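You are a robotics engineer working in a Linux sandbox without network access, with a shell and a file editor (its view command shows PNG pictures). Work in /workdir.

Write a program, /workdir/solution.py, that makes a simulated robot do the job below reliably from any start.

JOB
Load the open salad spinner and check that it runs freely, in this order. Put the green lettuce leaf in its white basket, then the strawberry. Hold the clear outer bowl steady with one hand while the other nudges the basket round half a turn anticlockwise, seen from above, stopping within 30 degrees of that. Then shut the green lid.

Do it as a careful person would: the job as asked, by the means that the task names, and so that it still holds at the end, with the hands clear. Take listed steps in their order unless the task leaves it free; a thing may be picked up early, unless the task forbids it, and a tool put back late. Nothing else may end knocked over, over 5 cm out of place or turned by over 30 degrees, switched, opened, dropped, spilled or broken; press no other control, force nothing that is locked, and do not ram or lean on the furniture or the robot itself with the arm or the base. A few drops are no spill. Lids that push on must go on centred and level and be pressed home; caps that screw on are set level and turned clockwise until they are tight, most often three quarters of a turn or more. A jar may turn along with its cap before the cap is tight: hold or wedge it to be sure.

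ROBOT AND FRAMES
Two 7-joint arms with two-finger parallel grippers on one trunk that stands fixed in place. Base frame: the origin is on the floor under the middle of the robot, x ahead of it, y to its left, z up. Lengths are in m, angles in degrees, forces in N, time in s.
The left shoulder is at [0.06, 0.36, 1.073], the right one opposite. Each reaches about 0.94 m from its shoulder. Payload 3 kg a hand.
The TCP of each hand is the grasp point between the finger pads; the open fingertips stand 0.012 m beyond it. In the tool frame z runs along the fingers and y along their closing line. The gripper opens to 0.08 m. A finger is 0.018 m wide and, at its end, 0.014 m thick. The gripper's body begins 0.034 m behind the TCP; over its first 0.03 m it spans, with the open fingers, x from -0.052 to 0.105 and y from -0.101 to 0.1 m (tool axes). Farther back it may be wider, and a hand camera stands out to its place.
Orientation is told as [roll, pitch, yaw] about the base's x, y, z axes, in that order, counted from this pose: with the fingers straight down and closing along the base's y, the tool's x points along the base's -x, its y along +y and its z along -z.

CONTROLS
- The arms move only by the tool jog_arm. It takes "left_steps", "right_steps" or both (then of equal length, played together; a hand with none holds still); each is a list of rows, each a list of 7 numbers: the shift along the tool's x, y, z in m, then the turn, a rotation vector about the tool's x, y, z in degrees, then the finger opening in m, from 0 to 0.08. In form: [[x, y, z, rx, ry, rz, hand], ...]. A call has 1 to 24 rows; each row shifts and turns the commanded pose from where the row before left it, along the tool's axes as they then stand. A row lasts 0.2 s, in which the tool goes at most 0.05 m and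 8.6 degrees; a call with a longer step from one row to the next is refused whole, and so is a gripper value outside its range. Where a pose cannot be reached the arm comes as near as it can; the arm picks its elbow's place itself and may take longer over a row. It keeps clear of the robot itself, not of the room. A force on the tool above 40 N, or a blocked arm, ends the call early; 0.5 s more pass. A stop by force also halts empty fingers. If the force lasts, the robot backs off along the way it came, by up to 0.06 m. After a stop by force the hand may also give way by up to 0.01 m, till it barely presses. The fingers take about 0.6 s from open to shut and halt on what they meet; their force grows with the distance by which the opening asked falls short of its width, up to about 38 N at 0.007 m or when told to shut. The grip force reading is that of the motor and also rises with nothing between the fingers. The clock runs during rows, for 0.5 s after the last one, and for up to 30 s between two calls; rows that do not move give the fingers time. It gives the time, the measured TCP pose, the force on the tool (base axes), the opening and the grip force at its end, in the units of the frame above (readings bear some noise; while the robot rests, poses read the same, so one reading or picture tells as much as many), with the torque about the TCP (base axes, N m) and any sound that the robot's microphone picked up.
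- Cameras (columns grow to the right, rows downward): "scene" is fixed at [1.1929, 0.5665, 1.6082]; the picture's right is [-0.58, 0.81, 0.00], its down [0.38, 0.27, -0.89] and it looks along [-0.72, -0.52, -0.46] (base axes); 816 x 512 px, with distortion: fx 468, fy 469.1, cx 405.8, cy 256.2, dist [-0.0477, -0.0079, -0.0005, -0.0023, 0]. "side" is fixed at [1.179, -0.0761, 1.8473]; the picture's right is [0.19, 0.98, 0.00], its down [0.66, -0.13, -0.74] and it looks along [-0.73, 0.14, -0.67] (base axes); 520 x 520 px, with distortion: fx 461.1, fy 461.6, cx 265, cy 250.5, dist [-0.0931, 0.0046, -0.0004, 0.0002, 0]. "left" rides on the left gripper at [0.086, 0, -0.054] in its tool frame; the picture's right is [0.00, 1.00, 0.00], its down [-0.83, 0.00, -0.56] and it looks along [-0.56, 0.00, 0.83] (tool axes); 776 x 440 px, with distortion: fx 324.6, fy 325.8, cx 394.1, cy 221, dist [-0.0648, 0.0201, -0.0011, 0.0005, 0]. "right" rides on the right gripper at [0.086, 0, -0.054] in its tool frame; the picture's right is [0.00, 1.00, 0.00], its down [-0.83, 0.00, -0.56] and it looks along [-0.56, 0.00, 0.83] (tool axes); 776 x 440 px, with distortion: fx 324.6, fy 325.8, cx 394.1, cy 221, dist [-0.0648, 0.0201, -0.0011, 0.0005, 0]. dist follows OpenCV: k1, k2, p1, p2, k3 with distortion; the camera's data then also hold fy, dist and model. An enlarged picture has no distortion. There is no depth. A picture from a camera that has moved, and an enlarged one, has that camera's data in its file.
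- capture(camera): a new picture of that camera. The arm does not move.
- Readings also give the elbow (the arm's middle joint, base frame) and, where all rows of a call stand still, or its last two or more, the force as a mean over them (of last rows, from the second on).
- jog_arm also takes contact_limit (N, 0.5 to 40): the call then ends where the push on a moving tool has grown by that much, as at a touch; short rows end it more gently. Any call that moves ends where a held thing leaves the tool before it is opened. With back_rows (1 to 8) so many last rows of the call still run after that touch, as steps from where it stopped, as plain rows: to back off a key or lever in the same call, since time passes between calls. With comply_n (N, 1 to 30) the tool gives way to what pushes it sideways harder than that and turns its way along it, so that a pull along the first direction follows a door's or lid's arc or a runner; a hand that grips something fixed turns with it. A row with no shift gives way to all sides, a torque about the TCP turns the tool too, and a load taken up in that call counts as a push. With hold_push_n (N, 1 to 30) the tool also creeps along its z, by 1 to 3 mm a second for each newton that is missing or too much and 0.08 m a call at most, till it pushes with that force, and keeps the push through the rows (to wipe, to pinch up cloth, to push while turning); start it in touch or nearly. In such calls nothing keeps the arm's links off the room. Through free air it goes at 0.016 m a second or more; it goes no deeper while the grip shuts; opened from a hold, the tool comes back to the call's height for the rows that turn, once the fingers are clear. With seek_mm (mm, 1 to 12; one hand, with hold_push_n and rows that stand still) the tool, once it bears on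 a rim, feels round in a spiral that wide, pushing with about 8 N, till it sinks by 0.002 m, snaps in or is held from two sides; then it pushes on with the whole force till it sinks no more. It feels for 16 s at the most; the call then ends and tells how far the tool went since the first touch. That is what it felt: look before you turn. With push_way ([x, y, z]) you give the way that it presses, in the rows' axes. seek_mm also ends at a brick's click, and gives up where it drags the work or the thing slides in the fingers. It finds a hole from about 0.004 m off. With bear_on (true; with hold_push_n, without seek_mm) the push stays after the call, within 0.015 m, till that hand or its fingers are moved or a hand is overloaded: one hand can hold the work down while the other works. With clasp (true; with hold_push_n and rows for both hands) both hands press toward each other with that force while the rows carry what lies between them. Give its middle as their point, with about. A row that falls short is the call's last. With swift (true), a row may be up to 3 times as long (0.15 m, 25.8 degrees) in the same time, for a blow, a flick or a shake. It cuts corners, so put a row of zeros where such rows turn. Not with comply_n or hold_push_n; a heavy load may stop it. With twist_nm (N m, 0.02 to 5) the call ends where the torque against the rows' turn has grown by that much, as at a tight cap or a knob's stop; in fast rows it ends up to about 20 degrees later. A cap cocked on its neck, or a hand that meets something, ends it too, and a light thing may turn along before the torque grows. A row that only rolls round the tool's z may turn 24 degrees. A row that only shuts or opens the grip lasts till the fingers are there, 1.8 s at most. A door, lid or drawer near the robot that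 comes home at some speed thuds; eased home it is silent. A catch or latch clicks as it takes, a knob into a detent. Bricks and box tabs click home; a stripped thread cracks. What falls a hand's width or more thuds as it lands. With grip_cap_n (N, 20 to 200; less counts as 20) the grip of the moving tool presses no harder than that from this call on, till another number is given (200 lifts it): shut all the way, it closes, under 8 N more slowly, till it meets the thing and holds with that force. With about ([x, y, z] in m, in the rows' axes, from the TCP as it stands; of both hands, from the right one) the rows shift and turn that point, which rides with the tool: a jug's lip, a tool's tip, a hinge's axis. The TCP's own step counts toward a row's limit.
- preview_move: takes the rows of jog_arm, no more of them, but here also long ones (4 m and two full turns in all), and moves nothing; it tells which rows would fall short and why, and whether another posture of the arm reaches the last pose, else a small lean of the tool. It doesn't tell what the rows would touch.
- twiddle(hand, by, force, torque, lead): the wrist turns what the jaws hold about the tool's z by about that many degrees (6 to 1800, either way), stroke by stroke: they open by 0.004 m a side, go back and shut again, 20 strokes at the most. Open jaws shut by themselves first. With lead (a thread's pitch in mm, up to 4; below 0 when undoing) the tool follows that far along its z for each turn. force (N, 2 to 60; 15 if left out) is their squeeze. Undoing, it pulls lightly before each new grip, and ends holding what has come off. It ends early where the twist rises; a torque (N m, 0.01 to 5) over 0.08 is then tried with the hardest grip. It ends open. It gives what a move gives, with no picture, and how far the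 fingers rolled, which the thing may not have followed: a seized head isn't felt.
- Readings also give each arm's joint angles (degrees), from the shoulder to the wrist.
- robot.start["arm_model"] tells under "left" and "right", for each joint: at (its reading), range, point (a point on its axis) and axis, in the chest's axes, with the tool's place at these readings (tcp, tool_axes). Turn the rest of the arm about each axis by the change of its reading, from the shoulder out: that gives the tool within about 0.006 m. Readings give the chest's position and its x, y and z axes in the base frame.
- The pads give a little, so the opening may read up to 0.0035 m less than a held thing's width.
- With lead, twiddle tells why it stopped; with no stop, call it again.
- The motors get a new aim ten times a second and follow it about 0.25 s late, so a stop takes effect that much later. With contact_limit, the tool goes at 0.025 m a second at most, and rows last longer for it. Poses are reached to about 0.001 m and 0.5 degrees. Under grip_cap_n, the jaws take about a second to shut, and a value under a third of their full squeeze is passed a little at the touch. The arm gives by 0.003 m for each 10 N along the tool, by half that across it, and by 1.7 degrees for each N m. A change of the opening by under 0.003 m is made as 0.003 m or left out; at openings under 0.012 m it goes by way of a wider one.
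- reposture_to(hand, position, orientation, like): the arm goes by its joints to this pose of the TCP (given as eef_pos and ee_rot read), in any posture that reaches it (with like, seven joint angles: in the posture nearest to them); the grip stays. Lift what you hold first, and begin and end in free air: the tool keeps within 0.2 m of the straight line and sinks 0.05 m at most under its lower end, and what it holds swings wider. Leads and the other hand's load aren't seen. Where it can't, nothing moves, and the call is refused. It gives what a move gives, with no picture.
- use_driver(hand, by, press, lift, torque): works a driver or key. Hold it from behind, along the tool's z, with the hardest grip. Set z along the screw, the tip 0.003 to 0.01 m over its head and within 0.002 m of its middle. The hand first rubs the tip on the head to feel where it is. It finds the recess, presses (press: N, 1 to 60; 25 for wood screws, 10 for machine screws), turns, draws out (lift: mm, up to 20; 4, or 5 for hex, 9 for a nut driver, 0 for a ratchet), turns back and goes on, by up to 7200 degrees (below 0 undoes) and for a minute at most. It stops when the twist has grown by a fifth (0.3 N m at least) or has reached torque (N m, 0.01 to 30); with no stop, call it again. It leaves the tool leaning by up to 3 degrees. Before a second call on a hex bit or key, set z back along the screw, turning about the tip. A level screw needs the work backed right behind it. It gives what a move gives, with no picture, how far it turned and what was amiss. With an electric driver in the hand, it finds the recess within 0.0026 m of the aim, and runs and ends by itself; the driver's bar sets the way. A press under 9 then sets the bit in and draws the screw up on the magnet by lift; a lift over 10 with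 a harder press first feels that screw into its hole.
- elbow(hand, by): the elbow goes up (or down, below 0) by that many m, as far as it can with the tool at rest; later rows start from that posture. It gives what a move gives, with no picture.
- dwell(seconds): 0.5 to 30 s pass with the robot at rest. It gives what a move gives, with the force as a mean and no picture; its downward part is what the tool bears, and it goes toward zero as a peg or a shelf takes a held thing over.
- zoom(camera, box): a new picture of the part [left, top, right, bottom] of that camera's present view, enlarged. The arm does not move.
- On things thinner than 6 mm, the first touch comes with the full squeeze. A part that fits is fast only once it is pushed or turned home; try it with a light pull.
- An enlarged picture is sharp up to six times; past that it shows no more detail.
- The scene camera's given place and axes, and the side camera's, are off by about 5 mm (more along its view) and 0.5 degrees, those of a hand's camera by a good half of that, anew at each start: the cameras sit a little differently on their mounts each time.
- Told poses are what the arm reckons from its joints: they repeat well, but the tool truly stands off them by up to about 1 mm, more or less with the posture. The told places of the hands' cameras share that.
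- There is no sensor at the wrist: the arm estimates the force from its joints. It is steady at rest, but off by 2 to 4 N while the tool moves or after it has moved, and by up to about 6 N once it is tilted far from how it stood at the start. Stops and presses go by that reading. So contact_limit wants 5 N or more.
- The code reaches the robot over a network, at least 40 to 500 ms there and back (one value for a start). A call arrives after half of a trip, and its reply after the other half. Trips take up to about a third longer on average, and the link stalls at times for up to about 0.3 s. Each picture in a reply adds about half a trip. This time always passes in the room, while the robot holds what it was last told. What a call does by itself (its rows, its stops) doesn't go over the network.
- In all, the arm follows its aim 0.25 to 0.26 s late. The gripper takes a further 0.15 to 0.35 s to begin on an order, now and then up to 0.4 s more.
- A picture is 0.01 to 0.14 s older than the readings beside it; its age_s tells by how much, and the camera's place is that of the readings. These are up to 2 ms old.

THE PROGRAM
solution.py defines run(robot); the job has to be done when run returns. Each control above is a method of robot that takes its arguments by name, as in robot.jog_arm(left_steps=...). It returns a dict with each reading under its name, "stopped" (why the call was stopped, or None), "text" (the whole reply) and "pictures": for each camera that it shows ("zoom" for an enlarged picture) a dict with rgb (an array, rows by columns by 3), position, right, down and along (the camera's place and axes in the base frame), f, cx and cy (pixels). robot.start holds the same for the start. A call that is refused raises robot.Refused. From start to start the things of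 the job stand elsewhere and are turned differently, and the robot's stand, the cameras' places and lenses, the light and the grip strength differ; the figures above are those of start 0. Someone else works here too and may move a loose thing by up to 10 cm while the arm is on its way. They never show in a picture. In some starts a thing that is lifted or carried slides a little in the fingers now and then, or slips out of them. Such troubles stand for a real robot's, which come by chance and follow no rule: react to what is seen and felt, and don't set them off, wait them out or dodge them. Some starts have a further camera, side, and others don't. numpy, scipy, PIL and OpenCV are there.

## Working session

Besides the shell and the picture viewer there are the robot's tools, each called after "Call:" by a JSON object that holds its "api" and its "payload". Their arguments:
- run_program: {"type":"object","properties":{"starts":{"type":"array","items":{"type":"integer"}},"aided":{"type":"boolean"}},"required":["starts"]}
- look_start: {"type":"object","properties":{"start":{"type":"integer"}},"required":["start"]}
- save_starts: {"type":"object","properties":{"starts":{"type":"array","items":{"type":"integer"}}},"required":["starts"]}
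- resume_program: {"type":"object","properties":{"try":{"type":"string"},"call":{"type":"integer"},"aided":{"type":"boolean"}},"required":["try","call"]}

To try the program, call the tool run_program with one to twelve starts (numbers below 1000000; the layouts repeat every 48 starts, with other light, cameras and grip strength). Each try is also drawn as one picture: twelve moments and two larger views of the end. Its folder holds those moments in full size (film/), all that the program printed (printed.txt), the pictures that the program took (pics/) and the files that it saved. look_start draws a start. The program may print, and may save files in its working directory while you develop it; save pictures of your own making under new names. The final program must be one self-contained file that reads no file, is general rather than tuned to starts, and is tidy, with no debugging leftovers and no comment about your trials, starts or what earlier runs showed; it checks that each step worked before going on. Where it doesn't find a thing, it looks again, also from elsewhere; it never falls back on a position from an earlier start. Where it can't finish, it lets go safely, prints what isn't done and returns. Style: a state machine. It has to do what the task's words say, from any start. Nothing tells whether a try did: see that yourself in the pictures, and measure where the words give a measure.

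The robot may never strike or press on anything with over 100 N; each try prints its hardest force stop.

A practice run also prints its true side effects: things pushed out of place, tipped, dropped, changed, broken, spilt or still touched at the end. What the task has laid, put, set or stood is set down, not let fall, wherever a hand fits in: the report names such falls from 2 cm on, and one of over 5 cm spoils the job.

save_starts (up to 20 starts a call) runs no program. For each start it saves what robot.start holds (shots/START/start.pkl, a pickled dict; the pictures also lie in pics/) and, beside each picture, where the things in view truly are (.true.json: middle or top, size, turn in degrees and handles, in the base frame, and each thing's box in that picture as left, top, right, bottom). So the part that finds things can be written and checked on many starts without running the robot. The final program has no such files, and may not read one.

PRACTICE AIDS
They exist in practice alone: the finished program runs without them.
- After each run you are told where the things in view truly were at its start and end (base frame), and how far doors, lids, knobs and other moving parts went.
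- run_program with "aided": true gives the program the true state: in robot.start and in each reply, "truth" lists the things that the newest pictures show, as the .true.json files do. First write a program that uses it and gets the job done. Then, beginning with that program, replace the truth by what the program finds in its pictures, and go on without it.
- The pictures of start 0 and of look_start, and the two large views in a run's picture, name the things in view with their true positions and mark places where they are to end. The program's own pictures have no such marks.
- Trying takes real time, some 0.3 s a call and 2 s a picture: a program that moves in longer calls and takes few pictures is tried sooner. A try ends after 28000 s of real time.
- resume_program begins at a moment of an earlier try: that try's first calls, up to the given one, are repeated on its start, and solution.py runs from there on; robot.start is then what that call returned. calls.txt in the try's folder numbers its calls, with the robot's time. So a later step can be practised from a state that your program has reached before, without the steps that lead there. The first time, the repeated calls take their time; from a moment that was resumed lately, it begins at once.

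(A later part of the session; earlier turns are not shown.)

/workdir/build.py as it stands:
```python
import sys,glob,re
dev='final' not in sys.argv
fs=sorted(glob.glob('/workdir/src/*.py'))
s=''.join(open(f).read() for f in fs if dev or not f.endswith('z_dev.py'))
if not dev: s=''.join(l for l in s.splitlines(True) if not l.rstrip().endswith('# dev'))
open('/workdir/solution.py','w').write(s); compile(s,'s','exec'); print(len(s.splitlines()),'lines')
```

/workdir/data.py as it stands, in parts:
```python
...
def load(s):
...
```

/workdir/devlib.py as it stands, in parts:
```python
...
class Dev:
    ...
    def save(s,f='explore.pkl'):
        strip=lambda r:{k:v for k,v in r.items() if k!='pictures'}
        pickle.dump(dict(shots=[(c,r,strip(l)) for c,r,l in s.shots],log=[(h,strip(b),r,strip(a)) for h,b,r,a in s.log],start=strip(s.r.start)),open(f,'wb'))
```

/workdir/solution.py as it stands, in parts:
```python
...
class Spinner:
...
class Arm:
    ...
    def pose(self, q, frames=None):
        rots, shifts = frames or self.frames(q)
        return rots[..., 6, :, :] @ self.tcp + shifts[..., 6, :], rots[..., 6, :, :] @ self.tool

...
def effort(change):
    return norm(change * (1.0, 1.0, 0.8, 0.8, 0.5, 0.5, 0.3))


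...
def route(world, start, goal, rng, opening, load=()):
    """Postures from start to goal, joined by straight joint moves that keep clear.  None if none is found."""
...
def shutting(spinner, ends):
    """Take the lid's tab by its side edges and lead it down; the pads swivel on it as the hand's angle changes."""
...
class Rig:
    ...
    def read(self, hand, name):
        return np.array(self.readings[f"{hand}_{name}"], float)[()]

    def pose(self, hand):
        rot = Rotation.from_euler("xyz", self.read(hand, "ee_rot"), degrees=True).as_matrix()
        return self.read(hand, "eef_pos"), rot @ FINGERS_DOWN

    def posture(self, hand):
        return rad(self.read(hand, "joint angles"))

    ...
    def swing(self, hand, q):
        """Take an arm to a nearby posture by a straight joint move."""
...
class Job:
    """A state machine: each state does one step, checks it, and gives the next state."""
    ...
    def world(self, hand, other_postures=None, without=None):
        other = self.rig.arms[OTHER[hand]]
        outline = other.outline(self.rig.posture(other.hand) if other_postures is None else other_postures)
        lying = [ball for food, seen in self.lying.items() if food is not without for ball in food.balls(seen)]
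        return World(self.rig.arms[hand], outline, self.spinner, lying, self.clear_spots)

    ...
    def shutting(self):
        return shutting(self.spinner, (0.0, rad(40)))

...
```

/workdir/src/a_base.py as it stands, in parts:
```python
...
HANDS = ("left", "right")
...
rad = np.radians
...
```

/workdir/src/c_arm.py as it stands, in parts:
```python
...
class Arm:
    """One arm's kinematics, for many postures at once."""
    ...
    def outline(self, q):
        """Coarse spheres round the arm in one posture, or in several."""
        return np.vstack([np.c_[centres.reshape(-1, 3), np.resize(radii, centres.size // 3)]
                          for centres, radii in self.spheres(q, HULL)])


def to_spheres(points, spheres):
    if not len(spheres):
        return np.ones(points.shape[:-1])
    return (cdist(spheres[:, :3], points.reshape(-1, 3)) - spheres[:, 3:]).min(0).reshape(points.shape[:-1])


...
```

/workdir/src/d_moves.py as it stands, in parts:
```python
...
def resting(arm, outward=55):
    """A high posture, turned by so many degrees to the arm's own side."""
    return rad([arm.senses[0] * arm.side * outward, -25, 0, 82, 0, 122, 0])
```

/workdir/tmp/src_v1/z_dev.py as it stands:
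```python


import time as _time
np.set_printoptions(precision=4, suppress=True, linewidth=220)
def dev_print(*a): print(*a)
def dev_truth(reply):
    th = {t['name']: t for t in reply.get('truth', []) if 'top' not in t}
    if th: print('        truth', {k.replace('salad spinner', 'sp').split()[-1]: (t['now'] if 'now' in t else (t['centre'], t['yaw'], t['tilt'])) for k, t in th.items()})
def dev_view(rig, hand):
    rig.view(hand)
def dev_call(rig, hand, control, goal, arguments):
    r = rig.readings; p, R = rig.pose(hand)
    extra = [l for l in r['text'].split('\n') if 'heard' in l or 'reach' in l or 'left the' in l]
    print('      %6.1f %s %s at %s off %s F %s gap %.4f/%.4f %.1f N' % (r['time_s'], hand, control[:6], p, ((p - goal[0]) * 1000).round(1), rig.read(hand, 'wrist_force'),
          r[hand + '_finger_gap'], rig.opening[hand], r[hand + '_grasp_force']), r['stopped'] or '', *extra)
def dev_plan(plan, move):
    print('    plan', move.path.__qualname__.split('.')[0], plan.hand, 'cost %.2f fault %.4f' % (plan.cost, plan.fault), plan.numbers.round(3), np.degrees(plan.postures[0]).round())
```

```bash
cd /workdir && grep -n "" runs/032_start1/calls.txt | sed -n 160,176p | cut -c1-330; for r in runs/032_start* runs/013_start*; do grep -A1 "ring score" $r/printed.txt | grep -v "^--" | paste - - | awk '{s=$3; $1=$2=$3=""; sub(/.*ERR/,""); printf "%s:%s  ", s, $0}'; echo; done | sed 's/\] [-0-9.]* /] /g'
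```

```text
160:160 342.6 s capture
161:161 343.3 s capture
162:162 344.0 s capture
163:163 344.7 s capture
164:164 352.2 s jog_arm
165:165 353.4 s capture
166:166 354.1 s capture
167:167 354.7 s capture
168:168 355.4 s capture
169:169 363.0 s jog_arm
170:170 364.4 s capture
171:171 365.1 s capture
172:172 365.8 s capture
173:173 366.4 s capture
174:174 374.1 s jog_arm
175:175 375.4 s capture
176:176 376.1 s capture
0.33: [-1.9 0.7]  0.84: [-2.2 1.2]  0.69: [-1.1 0.9]  0.58: [-1.4 1. ]  0.28: [-1.8 -1.1]  0.78: [-1.2 0.9]  
0.30: [-1.3 1.3]  0.68: [-0.9 0.3]  0.35: [0.4 1.4]  0.72: [-0.6 -0.3]  0.39: [-1.3 0.8]  0.32: [-9.5 6.3]  0.72: [-0.5 -0.3]  0.33: [-0.8 -0.3]  0.21: [-2.2 0.2]  0.67: [1.8 0.3]  
0.28: [-0.2 0.2]  0.75: [0.1 0.8]  0.23: [ 1.6 -0.9]  0.70: [0.8 0.4]  0.34: [ 2.5 -3.8]  0.18: [ 7. -4.7]  0.71: [-0.2 -0.3]  
0.42: [1.5 0.4]  0.67: [1.3 1.1]  0.29: [0.3 1.2]  0.72: [0.6 2.8]  0.48: [0.3 0.7]  0.31: [ 0.6 -0.5]  0.58: [0.8 0.7]  
0.40: [-1.2 -0.6]  0.75: [-0.3 -0.3]  0.37: [-0.2 0.2]  0.61: [-0.7 -1.5]  0.47: [-0.7 -1.2]  0.19: [1.4 4.2]  0.59: [0.8 0.3]  
0.33: [-1.8 0.5]  0.84: [-2.9 0.7]  0.40: [-1.4 -0. ]  0.68: [-1.9 0.5]  0.53: [-0.4 -1.6]  0.24: [-2. 0.7]  0.72: [-2.2 1.3]  
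0.13:   place: the spinner is not where it was  0.08:   place: the spinner is not where it was  0.08:   place: the spinner is not where it was  0.07:   place: the spinner is not where it was  0.07:   place: the spinner is not where it was  0.07:   place: the spinner is not where it was  0.07:   place: the spinner is not where it was  0.08:   place: the spinner is not where it was  0.07:   place: the spinner is not where it was  0.08:   place: the spinner is not where it was  0.08:   place: the spinner is not where it was  0.08:   place: the spinner is not where it was  
```

```bash
cd /workdir && ls runs/032_start2/pics | grep png | tail -12; awk '/STATE shut/,/STATE check_lid/' runs/032_start2/printed.txt | cut -c1-200;  awk '/STATE shut/,/STATE check_lid/' runs/032_start5/printed.txt | cut -c1-200; awk '/STATE shut/,/STATE check_lid/' runs/032_start6/printed.txt | cut -c1-200
```

```text
201_right.png
214_right.png
224_left.png
231_left.png
236_left.png
239_left.png
241_left.png
245_scene.png
246_side.png
247_left.png
248_right.png
250_left.png
STATE shut 406.5
    plan shutting left cost 1.78 fault 0.0000 [ 0.     0.369  0.933  0.01  -0.029  0.013] [ 11. -28.  34. 116. -32.  70.  75.]
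    plan shutting right cost 8.35 fault 0.0006 [ 0.545 -0.835  0.892  0.09  -0.215  0.02 ] [  55.  -22.   -3.  122.  -36.   36. -134.]
       416.7 left jog_ar at [0.6421 0.1678 1.2434] off [-0.5  0.2 -0.3] F [-0.4 -0.7 -1.4] gap 0.0704/0.0700 0.0 N 
       419.4 left repost at [0.611  0.1294 1.2599] off [ 0.1 -0.6  0.5] F [-0.4 -0.3 -1.5] gap 0.0704/0.0700 0.1 N 
       421.7 left repost at [0.4636 0.067  1.4007] off [0.3 0.3 0.2] F [-0.6  0.  -1.3] gap 0.0704/0.0700 0.1 N 
       424.4 left repost at [0.4575 0.0363 1.3489] off [ 0.4  0.7 -0.1] F [ 0.2  0.3 -1.3] gap 0.0704/0.0700 0.0 N 
       427.2 left repost at [0.4357 0.0575 1.3334] off [ 0.3 -0.4  0.5] F [ 0.7  0.1 -1.9] gap 0.0704/0.0700 0.1 N 
    lid score 0.19
    spinner [0.6548 0.1613] -155.0 ERR [1.8 0.3] -1.0
    plan shutting left cost 1.16 fault 0.0000 [ 0.     0.369  0.933  0.01  -0.029  0.013] [ 10. -29.  34. 117. -31.  69.  75.]
       431.3 left jog_ar at [0.4762 0.078  1.2941] off [-0.1 -0.2  0.2] F [ 0.5 -0.7 -0.7] gap 0.0704/0.0700 0.1 N 
       433.6 left jog_ar at [0.4764 0.078  1.294 ] off [ 0.1 -0.2  0.1] F [ 0.4 -1.2 -0.8] gap 0.0545/0.0540 0.1 N 
       435.9 left jog_ar at [0.4766 0.0777 1.294 ] off [ 0.3 -0.5  0.1] F [ 1.4 -0.3 -0.7] gap 0.0496/0.0480 17.0 N 
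        truth leaf ([0.652, 0.201, 0.92], -104.0, 0) | strawberry ([0.682, 0.146, 0.93], -121.0, 0) | spinner ([0.646, 0.158, 0.964], 115.0, 0) | basket 180.2
       442.3 left jog_ar at [0.6996 0.1833 1.2315] off [1.1 1.7 1.6] F [2.3 1.4 3.4] gap 0.0496/0.0480 16.7 N 
       446.4 left jog_ar at [0.7782 0.2204 1.08  ] off [ 1.4  2.3 -0.6] F [3.1 1.  0.4] gap 0.0497/0.0480 17.8 N 
        truth leaf ([0.651, 0.201, 0.921], -104.0, 0) | strawberry ([0.682, 0.145, 0.931], -121.0, 0) | spinner ([0.645, 0.157, 0.964], 115.0, 0) | lid 12.9
       451.6 left jog_ar at [0.7811 0.2198 1.026 ] off [-0.6 -0.6  3. ] F [ 1.   0.1 -2.6] gap 0.0458/0.0480 0.3 N stopped in row 19 (left hand): the held thing left the tool; the commanded pose is no
        truth leaf ([0.648, 0.2, 0.92], -104.0, 0) | strawberry ([0.679, 0.144, 0.93], -121.0, 0) | spinner ([0.642, 0.157, 0.964], 115.0, 0) | basket 179.9 | lid 1.9
       453.9 left jog_ar at [0.7811 0.2197 1.0259] off [ 0.  -0.1 -0.1] F [ 1.  -0.2 -1. ] gap 0.0578/0.0578 0.0 N  heard: thud
       455.6 left jog_ar at [0.7797 0.2198 1.076 ] off [0.3 0.1 0. ] F [ 0.1 -0.8 -0.8] gap 0.0578/0.0578 0.1 N 
STATE check_lid 455.6
STATE shut 249.7
    plan shutting left cost 1.90 fault 0.0005 [ 0.    -0.285  2.72  -0.147  0.128 -0.005] [ 25.  25.   3.  67. -15.  39.  17.]
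    plan shutting right cost 1.31 fault 0.0005 [0.    0.43  3.241 0.303 1.542 0.006] [ 13.  28.  31.  74. -98.  59. -86.]
       257.4 right jog_ar at [0.615  0.0498 1.141 ] off [0.1 0.1 0.3] F [1.4 1.4 0.4] gap 0.0701/0.0700 0.0 N 
       259.7 right repost at [0.7739 0.0089 1.3017] off [-0.2  1.   0.4] F [3.9 1.8 2.4] gap 0.0701/0.0700 0.0 N 
    lid score 0.29
    spinner [0.6338 0.0517] -16.0 ERR [-0.2 -0.3] 0.0
    plan shutting right cost 1.16 fault 0.0005 [0.    0.43  3.241 0.303 1.542 0.006] [ 16.  27.  27.  74. -97.  57. -86.]
       263.6 right jog_ar at [ 0.8316 -0.0049  1.2909] off [-0.4  0.1 -0.7] F [5.2 0.9 0.6] gap 0.0701/0.0700 0.0 N 
       265.6 right jog_ar at [ 0.8315 -0.005   1.2912] off [-0.5  0.  -0.4] F [5.3 1.  0.5] gap 0.0538/0.0540 0.0 N 
       267.7 right jog_ar at [ 0.8315 -0.0051  1.2912] off [-0.5 -0.1 -0.4] F [5.2 1.  0.5] gap 0.0499/0.0480 19.4 N 
       273.8 right jog_ar at [0.5903 0.0637 1.2333] off [-0.4 -0.3  0.5] F [3.3 1.1 3.4] gap 0.0499/0.0480 20.4 N 
       277.8 right jog_ar at [0.5055 0.0879 1.081 ] off [ 0.8 -0.8 -0.6] F [5.5 0.6 2.1] gap 0.0499/0.0480 20.3 N 
        truth leaf ([0.629, 0.012, 0.92], -77.0, 0) | strawberry ([0.62, 0.077, 0.93], -35.0, 26) | spinner ([0.64, 0.05, 0.964], -106.0, 0) | basket 175.7 | lid 11.2
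       283.2 right jog_ar at [0.5005 0.0893 1.0289] off [ 1.3 -0.9  5.9] F [4.7 3.  3.1] gap 0.0499/0.0480 20.0 N stopped in row 20 (right hand): the force on the tool changed by as much as was asked;
        truth basket 175.8 | lid -0.0
       285.6 right jog_ar at [0.4997 0.0896 1.0292] off [-0.8  0.3  0.3] F [4.7 3.1 2.8] gap 0.0619/0.0619 0.1 N 
       287.2 right jog_ar at [0.4515 0.1036 1.0299] off [-0.9  0.6  0.3] F [5.  0.9 2.4] gap 0.0619/0.0619 0.0 N 
STATE check_lid 287.2
STATE shut 315.0
    plan shutting left cost 1.68 fault 0.0001 [ 0.    -0.854  2.834 -0.037  0.418 -0.007] [ 25.  28.  17.  61.  44.  65. -70.]
    plan shutting right cost 1.15 fault 0.0001 [ 0.     1.     1.074  0.005 -0.004 -0.003] [ -3.  -8.  -3.  98.  43.  89. -88.]
       321.4 right jog_ar at [ 0.6034 -0.0231  1.1138] off [-0.6  0.   0.4] F [-1.4  0.7  2.9] gap 0.0703/0.0700 0.0 N 
       323.9 right repost at [ 0.5711 -0.0681  1.4272] off [ 0.9  0.9 -0.5] F [-3.1  0.3  1.3] gap 0.0703/0.0700 0.1 N 
       325.9 right repost at [ 0.5858 -0.281   1.3342] off [ 0.3  0.6 -1. ] F [-1.6  1.9  0.9] gap 0.0703/0.0700 0.0 N 
    lid score 0.52
    spinner [ 0.6248 -0.0373] -99.1 ERR [0.8 0.7] -0.1
    plan shutting right cost 0.91 fault 0.0001 [ 0.     1.     1.074  0.005 -0.004 -0.003] [ -4.  -8.  -3.  98.  43.  89. -88.]
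       330.0 right jog_ar at [ 0.5926 -0.241   1.2922] off [ 0.4 -0.1  0.6] F [-1.3  0.2 -0.4] gap 0.0703/0.0700 0.1 N 
       331.9 right jog_ar at [ 0.5926 -0.241   1.2922] off [ 0.4 -0.1  0.6] F [-1.2  0.2 -0.5] gap 0.0542/0.0540 0.1 N 
       333.7 right jog_ar at [ 0.5926 -0.2411  1.2921] off [ 0.4 -0.2  0.5] F [-1.2  0.1 -0.2] gap 0.0500/0.0480 20.2 N 
        truth strawberry ([0.588, -0.063, 0.93], -27.0, 26)
       339.3 right jog_ar at [0.6316 0.0065 1.2328] off [-0.3 -0.4  0. ] F [-0.1  0.3  1.3] gap 0.0500/0.0480 19.5 N 
       343.1 right jog_ar at [0.646  0.0951 1.081 ] off [-0.1 -0.2 -0.6] F [-1.5  3.1 -0.1] gap 0.0499/0.0480 19.4 N 
        truth leaf ([0.647, -0.023, 0.92], 28.0, 0) | strawberry ([0.588, -0.06, 0.93], -28.0, 26) | spinner ([0.623, -0.043, 0.964], 171.0, 0) | basket 181.4 | lid 11.4
       348.1 right jog_ar at [0.6464 0.1004 1.0269] off [-0.5 -0.5  3.9] F [-1.2 -0.7  2.5] gap 0.0499/0.0480 18.8 N stopped in row 20 (right hand): the force on the tool changed by as much as was ask
        truth strawberry ([0.588, -0.061, 0.93], -28.0, 26) | spinner ([0.623, -0.044, 0.964], 171.0, 0) | lid -0.0
       349.7 right jog_ar at [0.6464 0.1004 1.0269] off [0. 0. 0.] F [-0.8 -0.6  2.2] gap 0.0619/0.0619 0.2 N 
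       351.1 right jog_ar at [0.6469 0.1001 1.0764] off [ 0.5 -0.  -0.5] F [-0.2  0.5 -0.2] gap 0.0619/0.0619 0.1 N 
STATE check_lid 351.1
```

```bash
cd /workdir && python - <<'EOF'
from PIL import Image
ims=[Image.open(f'runs/032_start2/pics/{n}_left.png') for n in (231,236,239,241)]
w,h=ims[0].size
o=Image.new('RGB',(2*w,2*h))
for i,m in enumerate(ims): o.paste(m,((i%2)*w,(i//2)*h))
o.save('tmp/m.png')
EOF
```

```text
(no output)
```

View /workdir/tmp/m.png

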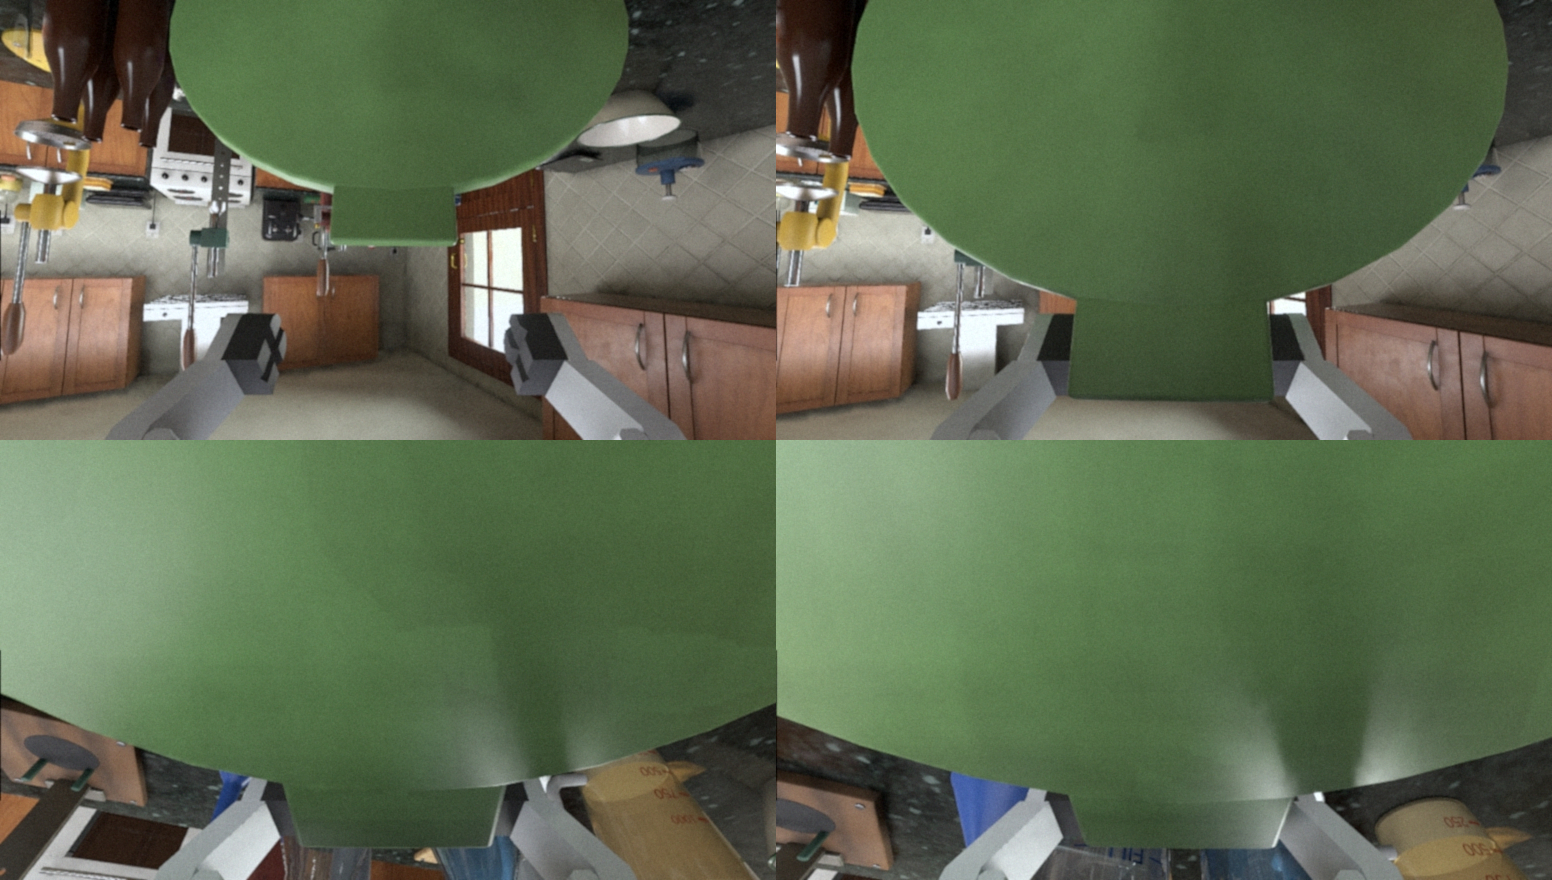

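```bash
cd /workdir && grep -n "" runs/032_start1/calls.txt | sed -n 120,132p | cut -c1-330; cat > exp3.py <<'EOF'
def run(robot):
    job = Job(robot); rig = job.rig
    job.spinner = Spinner(np.array([0.705, 0.122, 0]), 0.0)
    for k in range(3):
        plan = job.plan('left', job.shutting())
        start = rig.posture('left')
        chain = route(job.world('left'), start, plan.postures[0], job.rng, 0.07)
        print('chain', np.degrees(chain).round())
        try:
            for a, b in zip(chain, chain[1:]):
                for q in np.linspace(a, b, int(effort(b - a) / 0.8) + 2)[1:]:
                    print('to', np.degrees(q).round(), rig.arms['left'].pose(q)[0])
                    rig.swing('left', q)
            print('ok'); return
        except robot.Refused as e:
            print('REFUSED', e)
            a = rig.posture('left')
            for q1 in np.linspace(a, q, 9)[1:]:
                print('to', np.degrees(q1).round(), rig.arms['left'].pose(q1)[0])
                try: rig.swing('left', q1)
                except robot.Refused as e: print('REFUSED', e)
            return
EOF
python build.py; cat exp3.py >> solution.py
```

```text
120:120 249.2 s jog_arm
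121:121 251.5 s jog_arm
122:122 253.7 s reposture_to
123:123 255.6 s reposture_to
124:124 258.9 s reposture_to
125:125 259.4 s capture
126:126 268.1 s reposture_to
127:127 270.3 s reposture_to
128:128 272.5 s reposture_to
129:129 274.7 s jog_arm
130:130 276.0 s capture
131:131 276.6 s capture
132:132 277.3 s capture
1462 lines
```

Call:
{"api": "resume_program", "payload": {"try": "runs/032_start1", "call": 129}}

```text
start 1: the program crashed; ended at 275 s after 0 calls; force stops 0; side effects: none; picture: runs/033_start1/film.png
truly, at the start (base frame, m): lettuce leaf middle [0.637, -0.223, 0.904], turned -78.0 degrees; salad spinner basket top [0.706, 0.12, 0.916], turned -90.0 degrees; strawberry middle [0.541, 0.183, 0.914], turned -139.0 degrees; salad spinner middle [0.714, 0.12, 0.964], turned -90.0 degrees; salad spinner basket middle [0.706, 0.12, 0.947], turned to 0.0 degrees (shut 0.0, open 360.0); salad spinner lid middle [0.879, 0.12, 1.158], turned to 105.0 degrees (shut 0.0, open 105.0)
truly, at the end (base frame, m): lettuce leaf middle [0.683, 0.081, 0.92], turned -102.0 degrees; salad spinner basket top [0.705, 0.122, 0.916], turned 87.0 degrees; strawberry middle [0.735, 0.096, 0.93], turned 169.0 degrees; salad spinner middle [0.713, 0.122, 0.964], turned -90.0 degrees; salad spinner basket middle [0.705, 0.122, 0.947], turned to 177.2 degrees (shut 0.0, open 360.0); salad spinner lid middle [0.878, 0.122, 1.158], turned to 105.0 degrees (shut 0.0, open 105.0)
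truly, parts that move: salad spinner basket turns from 0 (shut) to 360 (open) degrees: 0 at the start, 0 to 1.2 on the way, 1.2 at the end; salad spinner lid turns from 0 (shut) to 105 (open) degrees: 105 at the start, 105 to 105 on the way, 105 at the end; salad spinner crank turns from 0 (shut) to 360 (open) degrees: 0 at the start, -0.2 to 0 on the way, -0.1 at the end; cutlery top drawer slides from 0 (shut) to 380 (open) mm: 0 at the start, 0 to 0 on the way, 0 at the end; cutlery second drawer slides from 0 (shut) to 380 (open) mm: 0 at the start, 0 to 0 on the way, 0 at the end; salad spinner basket turns from 0 (shut) to 360 (open) degrees: 1.2 at the start, 1.2 to 1.2 on the way, 1.2 at the end; salad spinner basket turns from 0 (shut) to 360 (open) degrees: 1.2 at the start, 1.2 to 177.3 on the way, 177.2 at the end
Traceback (most recent call last):
  File "solution.py", line 1464, in run
    job = Job(robot); rig = job.rig
  File "solution.py", line 984, in __init__
    self.rig = Rig(robot)
               ~~~^^^^^^^
  File "solution.py", line 888, in __init__
    self.mounts = {hand: mount_error(pictures[hand], *self.pose(hand)) for hand in HANDS}
                                     ~~~~~~~~^^^^^^
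KeyError: 'left'
```

```bash
cd /workdir && cat > mkexp.py <<'EOF'
"""python mkexp.py START FILE: dev build + a shim for resumed tries + FILE"""
import sys,subprocess,pickle
subprocess.run([sys.executable,'build.py'])
d=pickle.load(open(f'shots/{int(sys.argv[1])%48}/start.pkl','rb'))
keep={k:d[k] for k in ('arm_model','chest position','chest axes')}
open('solution.py','a').write('''
def resumed(robot):
    st = dict(%r, **{k: v for k, v in robot.start.items() if k != 'arm_model'})
    st['pictures'] = {c: robot.capture(camera=c)['pictures'][c] for c in ('scene', 'left', 'right')}
    robot.start = st
    return robot
''' % keep + open(sys.argv[2]).read())
EOF
sed -i 's/job = Job(robot)/job = Job(resumed(robot))/' exp3.py; python mkexp.py 1 exp3.py; grep -c array solution.py; tail -32 solution.py | head -4 | cut -c1-300
```

```text
1462 lines
45
    print('      %6.1f %s %s at %s off %s F %s gap %.4f/%.4f %.1f N' % (r['time_s'], hand, control[:6], p, ((p - goal[0]) * 1000).round(1), rig.read(hand, 'wrist_force'),
          r[hand + '_finger_gap'], rig.opening[hand], r[hand + '_grasp_force']), (r['stopped'] or '')[:90], *extra)
def dev_plan(plan, move):
    print('    plan', move.path.__qualname__.split('.')[0], plan.hand, 'cost %.2f fault %.4f' % (plan.cost, plan.fault), plan.numbers.round(3), np.degrees(plan.postures[0]).round())
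```

Call:
{"api": "resume_program", "payload": {"try": "runs/032_start1", "call": 129}}

```text
start 1: the program ran to its end; ended at 295 s after 12 calls; force stops 0; side effects: none; picture: runs/034_start1/film.png
truly, at the start (base frame, m): lettuce leaf middle [0.637, -0.223, 0.904], turned -78.0 degrees; salad spinner basket top [0.706, 0.12, 0.916], turned -90.0 degrees; strawberry middle [0.541, 0.183, 0.914], turned -139.0 degrees; salad spinner middle [0.714, 0.12, 0.964], turned -90.0 degrees; salad spinner basket middle [0.706, 0.12, 0.947], turned to 0.0 degrees (shut 0.0, open 360.0); salad spinner lid middle [0.879, 0.12, 1.158], turned to 105.0 degrees (shut 0.0, open 105.0)
truly, at the end (base frame, m): lettuce leaf middle [0.683, 0.081, 0.92], turned -102.0 degrees; salad spinner basket top [0.705, 0.122, 0.916], turned 87.0 degrees; strawberry middle [0.735, 0.096, 0.93], turned 169.0 degrees; salad spinner middle [0.713, 0.122, 0.964], turned -90.0 degrees; salad spinner basket middle [0.705, 0.122, 0.947], turned to 177.2 degrees (shut 0.0, open 360.0); salad spinner lid middle [0.878, 0.122, 1.158], turned to 105.0 degrees (shut 0.0, open 105.0)
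truly, parts that move: salad spinner basket turns from 0 (shut) to 360 (open) degrees: 0 at the start, 0 to 0 on the way, 0 at the end; salad spinner lid turns from 0 (shut) to 105 (open) degrees: 105 at the start, 105 to 105 on the way, 105 at the end; salad spinner basket turns from 0 (shut) to 360 (open) degrees: 177.2 at the start, 177.2 to 177.2 on the way, 177.2 at the end
    plan shutting left cost 5.29 fault 0.0006 [ 0.199  0.631  3.615 -0.059  1.122  0.024] [  10.   26.   12.   79. -144.   35.  -40.]
chain [[ -54.  -25.   -1.   82.   -0.  122.    0.]
 [  10.   26.   12.   79. -144.   35.  -40.]]
to [-33.  -8.   3.  81. -48.  93. -13.] [0.4166 0.7379 1.4765]
REFUSED it found no way there; nothing moved
to [-51. -23.  -0.  82.  -6. 119.  -1.] [0.2506 0.6382 1.4634]
       285.1 left repost at [0.2506 0.6388 1.4636] off [0.  0.6 0.2] F [0.5 0.6 0.3] gap 0.0699/0.0699 0.1 N 
to [-49. -21.   0.  82. -12. 115.  -3.] [0.2657 0.6609 1.4609]
       286.4 left repost at [0.2652 0.661  1.4616] off [-0.5  0.1  0.7] F [ 0.1  1.7 -0.1] gap 0.0699/0.0699 0.2 N 
to [-46. -18.   1.  81. -18. 111.  -5.] [0.2834 0.6815 1.4601]
       287.7 left repost at [0.2834 0.6817 1.4607] off [0.  0.2 0.6] F [ 0.   1.8 -0.2] gap 0.0699/0.0699 0.1 N 
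to [-43. -16.   1.  81. -24. 108.  -7.] [0.3038 0.6996 1.4609]
       289.1 left repost at [0.3045 0.6997 1.4609] off [ 0.7  0.1 -0. ] F [0.1 0.5 0.9] gap 0.0699/0.0699 0.1 N 
to [-41. -14.   2.  81. -30. 104.  -8.] [0.3273 0.7148 1.4633]
       290.5 left repost at [0.3274 0.7151 1.4633] off [ 0.1  0.3 -0. ] F [-1.2  0.6 -0.2] gap 0.0699/0.0699 0.1 N 
to [-38. -12.   2.  81. -36. 100. -10.] [0.3539 0.7266 1.4669]
       291.9 left repost at [0.3539 0.726  1.4672] off [-0.  -0.6  0.3] F [0.  1.4 0.1] gap 0.0699/0.0699 0.1 N 
to [-35. -10.   3.  81. -42.  97. -12.] [0.3838 0.7344 1.4715]
       293.2 left repost at [0.3839 0.7336 1.4725] off [ 0.1 -0.8  1. ] F [ 0.2  1.  -0.8] gap 0.0699/0.0699 0.0 N 
to [-33.  -8.   3.  81. -48.  93. -13.] [0.4166 0.7379 1.4765]
       294.5 left repost at [0.416  0.7375 1.4773] off [-0.6 -0.4  0.8] F [0.3 1.1 0.6] gap 0.0699/0.0699 0.1 N
```

```bash
cd /workdir && ls runs/034_start1 runs/034_start1/film | head -30; grep -n "" runs/034_start1/calls.txt | tail -14
```

```text
runs/034_start1:
calls.txt
film
film.png
pics
printed.txt
solution.py

runs/034_start1/film:
00_272s.png
01_272s.png
02_275s.png
03_275s.png
04_275s.png
05_275s.png
06_291s.png
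07_291s.png
08_291s.png
09_291s.png
10_295s.png
11_295s.png
127:127 270.3 s reposture_to
128:128 272.5 s reposture_to
129:129 274.7 s jog_arm
130:130 275.2 s capture
131:131 275.9 s capture
132:132 276.5 s capture
133:133 285.1 s reposture_to
134:134 286.4 s reposture_to
135:135 287.7 s reposture_to
136:136 289.1 s reposture_to
137:137 290.5 s reposture_to
138:138 291.9 s reposture_to
139:139 293.2 s reposture_to
140:140 294.5 s reposture_to
```

View /workdir/runs/034_start1/film.png

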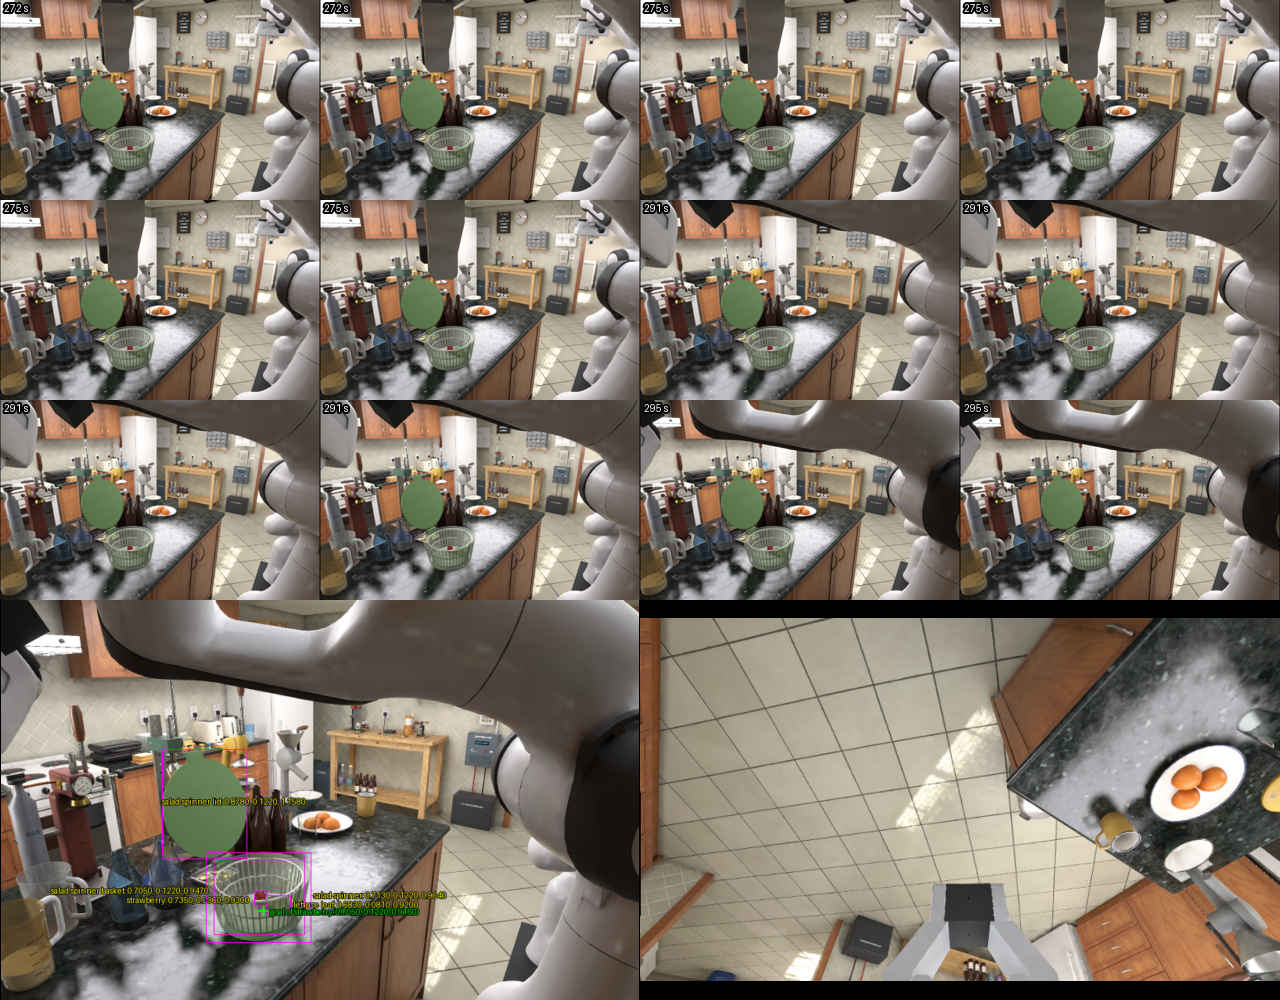

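```bash
cd /workdir && cat > t21.py <<'EOF'
exec(''.join(open('src/'+f).read() for f in('a_base.py','b_vision.py','c_arm.py','d_moves.py')))
from data import load
np.set_printoptions(precision=2,suppress=True,linewidth=200)
for s in range(24):
    d,T=load(s); out=[]
    for c in ('scene','side'):
        if c in d['pictures']:
            p=np.array(d['pictures'][c]['position']); ds=[]
            for h in HANDS:
                a=Arm(h,d); o=a.outline(resting(a)); ds.append(to_spheres(p[None],o)[0])
            out.append('%s %s rest-dist %s'%(c,p,np.array(ds)))
    print(s,*out)
d,T=load(1); a=Arm('left',d); p=np.array(d['pictures']['scene']['position'])
for q in np.linspace(rad([-54,-25,-1,82,0,122,0]),rad([-33,-8,3,81,-48,93,-13]),9): print(np.degrees(q).round(), to_spheres(p[None],a.outline(q)))
EOF
python t21.py
```

```text
0 scene [1.19 0.57 1.61] rest-dist [0.86 1.36] side [ 1.18 -0.08  1.85] rest-dist [1.05 0.98]
1 scene [0.11 0.73 1.48] rest-dist [0.07 0.95] side [0.73 0.78 1.66] rest-dist [0.45 1.22]
2 scene [1.02 0.72 1.61] rest-dist [0.7  1.33] side [ 1.32 -0.1   1.73] rest-dist [1.18 1.09]
3 scene [1.24 0.45 1.52] rest-dist [0.91 1.32] side [ 1.29 -0.09  1.88] rest-dist [1.16 1.08]
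4 scene [ 0.7  -0.92  1.59] rest-dist [1.31 0.49] side [ 1.08 -0.52  1.88] rest-dist [1.27 0.8 ]
5 scene [ 0.33 -0.75  1.59] rest-dist [1.02 0.11] side [0.74 0.62 1.94] rest-dist [0.5  1.18]
6 scene [0.62 0.86 1.48] rest-dist [0.39 1.21] side [ 1.14 -0.13  1.94] rest-dist [1.06 0.95]
7 scene [1.22 0.69 1.59] rest-dist [0.88 1.45] side [1.43 0.09 1.79] rest-dist [1.2  1.27]
8 scene [1.53 0.26 1.44] rest-dist [1.23 1.44] side [ 1.17 -0.12  2.  ] rest-dist [1.1  0.99]
9 scene [ 0.2  -0.73  1.6 ] rest-dist [0.98 0.06] side [ 1.1  -0.21  2.  ] rest-dist [1.1 0.9]
10 scene [1.21 0.5  1.39] rest-dist [0.89 1.32] side [ 0.13 -0.7   1.65] rest-dist [0.95 0.08]
11 scene [1.16 0.47 1.48] rest-dist [0.83 1.26] side [ 1.43 -0.55  1.98] rest-dist [1.55 1.16]
12 scene [ 0.97 -0.74  1.62] rest-dist [1.32 0.66] side [1.15 0.13 1.96] rest-dist [0.96 1.09]
13 scene [1.78 0.01 1.69] rest-dist [1.55 1.56] side [1.12 0.58 1.66] rest-dist [0.79 1.32]
14 scene [1.28 0.33 1.53] rest-dist [0.97 1.28] side [ 1.09 -0.24  1.82] rest-dist [1.07 0.84]
15 scene [ 1.22 -0.49  1.49] rest-dist [1.32 0.89] side [1.18 0.12 1.87] rest-dist [0.97 1.08]
16 scene [ 0.33 -0.74  1.56] rest-dist [1.  0.1] side [ 1.   -0.31  1.92] rest-dist [1.07 0.76]
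17 scene [ 1.13 -0.76  1.56] rest-dist [1.43 0.81] side [ 0.7  -1.13  1.89] rest-dist [1.57 0.67]
18 scene [1.23 0.67 1.54] rest-dist [0.9  1.45] side [-0.18  0.63  1.91] rest-dist [0.39 1.  ]
19 scene [ 1.18 -0.73  1.57] rest-dist [1.45 0.86] side [1.72 0.13 1.93] rest-dist [1.48 1.57]
20 scene [ 1.43 -0.57  1.55] rest-dist [1.54 1.09] side [1.38 0.12 1.93] rest-dist [1.17 1.26]
21 scene [ 1.09 -0.68  1.6 ] rest-dist [1.35 0.76] side [1.39 0.16 1.72] rest-dist [1.13 1.26]
22 scene [ 1.16 -0.6   1.57] rest-dist [1.35 0.82] side [ 0.62 -0.94  2.01] rest-dist [1.41 0.54]
23 scene [ 0.83 -0.77  1.47] rest-dist [1.24 0.53] side [0.2  0.84 1.73] rest-dist [0.18 1.11]
[-54. -25.  -1.  82.   0. 122.   0.] [0.07]
[-51. -23.  -0.  82.  -6. 118.  -2.] [0.07]
[-49. -21.   0.  82. -12. 115.  -3.] [0.08]
[-46. -19.   1.  82. -18. 111.  -5.] [0.1]
[-44. -16.   1.  82. -24. 108.  -6.] [0.13]
[-41. -14.   2.  81. -30. 104.  -8.] [0.16]
[-38. -12.   2.  81. -36. 100. -10.] [0.18]
[-36. -10.   3.  81. -42.  97. -11.] [0.2]
[-33.  -8.   3.  81. -48.  93. -13.] [0.22]
```

```bash
cd /workdir && cat > exp3.py <<'EOF'
def run(robot):
    global dev_call
    dev_call = lambda *a: None
    job = Job(resumed(robot)); rig = job.rig
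    a, b = rig.posture('left'), rad([-33, -8, 3, 81, -48, 93, -13])
    def go(tag, q):
        try: rig.swing('left', q); print(tag, 'ok', np.degrees(rig.posture('left')).round()); return True
        except robot.Refused as e: print(tag, 'REFUSED', e)
    def back():
        if not go(' back', a):
            for q in np.linspace(rig.posture('left'), a, 9)[1:]: rig.swing('left', q)
    for tag, m in (('full', 1), ('half', 0.5), ('3/4', 0.75), ('shoulder', np.r_[1, 1, 1, 1, 0, 0, 0]), ('wrist', np.r_[0, 0, 0, 0, 1, 1, 1]), ('j5', np.r_[1, 1, 1, 1, 1, 0, 0]), ('j6', np.r_[1, 1, 1, 1, 0, 1, 1])):
        if go(tag, a + m * (b - a)): back()
    o = rad([20, 0, 0, 0, 0, 0, 0]); go('in', a + o); go('full from 20 further in', b + o)
EOF
python mkexp.py 1 exp3.py
```

```text
1462 lines
```

Call:
{"api": "resume_program", "payload": {"try": "runs/032_start1", "call": 129}}

```text
start 1: the program ran to its end; ended at 307 s after 18 calls; force stops 0; side effects: none; picture: runs/035_start1/film.png
truly, at the start (base frame, m): lettuce leaf middle [0.637, -0.223, 0.904], turned -78.0 degrees; salad spinner basket top [0.706, 0.12, 0.916], turned -90.0 degrees; strawberry middle [0.541, 0.183, 0.914], turned -139.0 degrees; salad spinner middle [0.714, 0.12, 0.964], turned -90.0 degrees; salad spinner basket middle [0.706, 0.12, 0.947], turned to 0.0 degrees (shut 0.0, open 360.0); salad spinner lid middle [0.879, 0.12, 1.158], turned to 105.0 degrees (shut 0.0, open 105.0)
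truly, at the end (base frame, m): lettuce leaf middle [0.683, 0.081, 0.92], turned -102.0 degrees; salad spinner basket top [0.705, 0.122, 0.916], turned 87.0 degrees; strawberry middle [0.735, 0.096, 0.93], turned 169.0 degrees; salad spinner middle [0.713, 0.122, 0.964], turned -90.0 degrees; salad spinner basket middle [0.705, 0.122, 0.947], turned to 177.2 degrees (shut 0.0, open 360.0); salad spinner lid middle [0.878, 0.122, 1.158], turned to 105.0 degrees (shut 0.0, open 105.0)
truly, parts that move: salad spinner basket turns from 0 (shut) to 360 (open) degrees: 0 at the start, 0 to 0 on the way, 0 at the end; salad spinner lid turns from 0 (shut) to 105 (open) degrees: 105 at the start, 105 to 105 on the way, 105 at the end; salad spinner basket turns from 0 (shut) to 360 (open) degrees: 177.2 at the start, 177.2 to 177.2 on the way, 177.2 at the end
full REFUSED it found no way there; nothing moved
half ok [-44. -16.   1.  81. -24. 108.  -6.]
 back ok [-54. -25.  -1.  82.  -0. 122.   0.]
3/4 ok [-38. -12.   2.  81. -36. 101. -10.]
 back ok [-54. -25.  -1.  82.  -0. 122.   0.]
shoulder ok [-32.  -8.   2.  81.  -0. 123.   0.]
 back ok [-54. -25.  -1.  82.  -0. 122.   0.]
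wrist ok [-54. -25.  -1.  82. -48.  93. -13.]
 back ok [-54. -25.  -0.  82.  -0. 122.   0.]
j5 ok [-34.  -8.   4.  81. -48. 122.   0.]
 back ok [-54. -25.  -1.  82.   0. 122.   0.]
j6 ok [-33.  -8.   3.  81.  -0.  94. -13.]
 back ok [-54. -25.  -1.  82.  -0. 122.   0.]
in ok [-33. -25.  -1.  82.  -1. 123.   0.]
full from 20 further in REFUSED it found no way there; nothing moved
```

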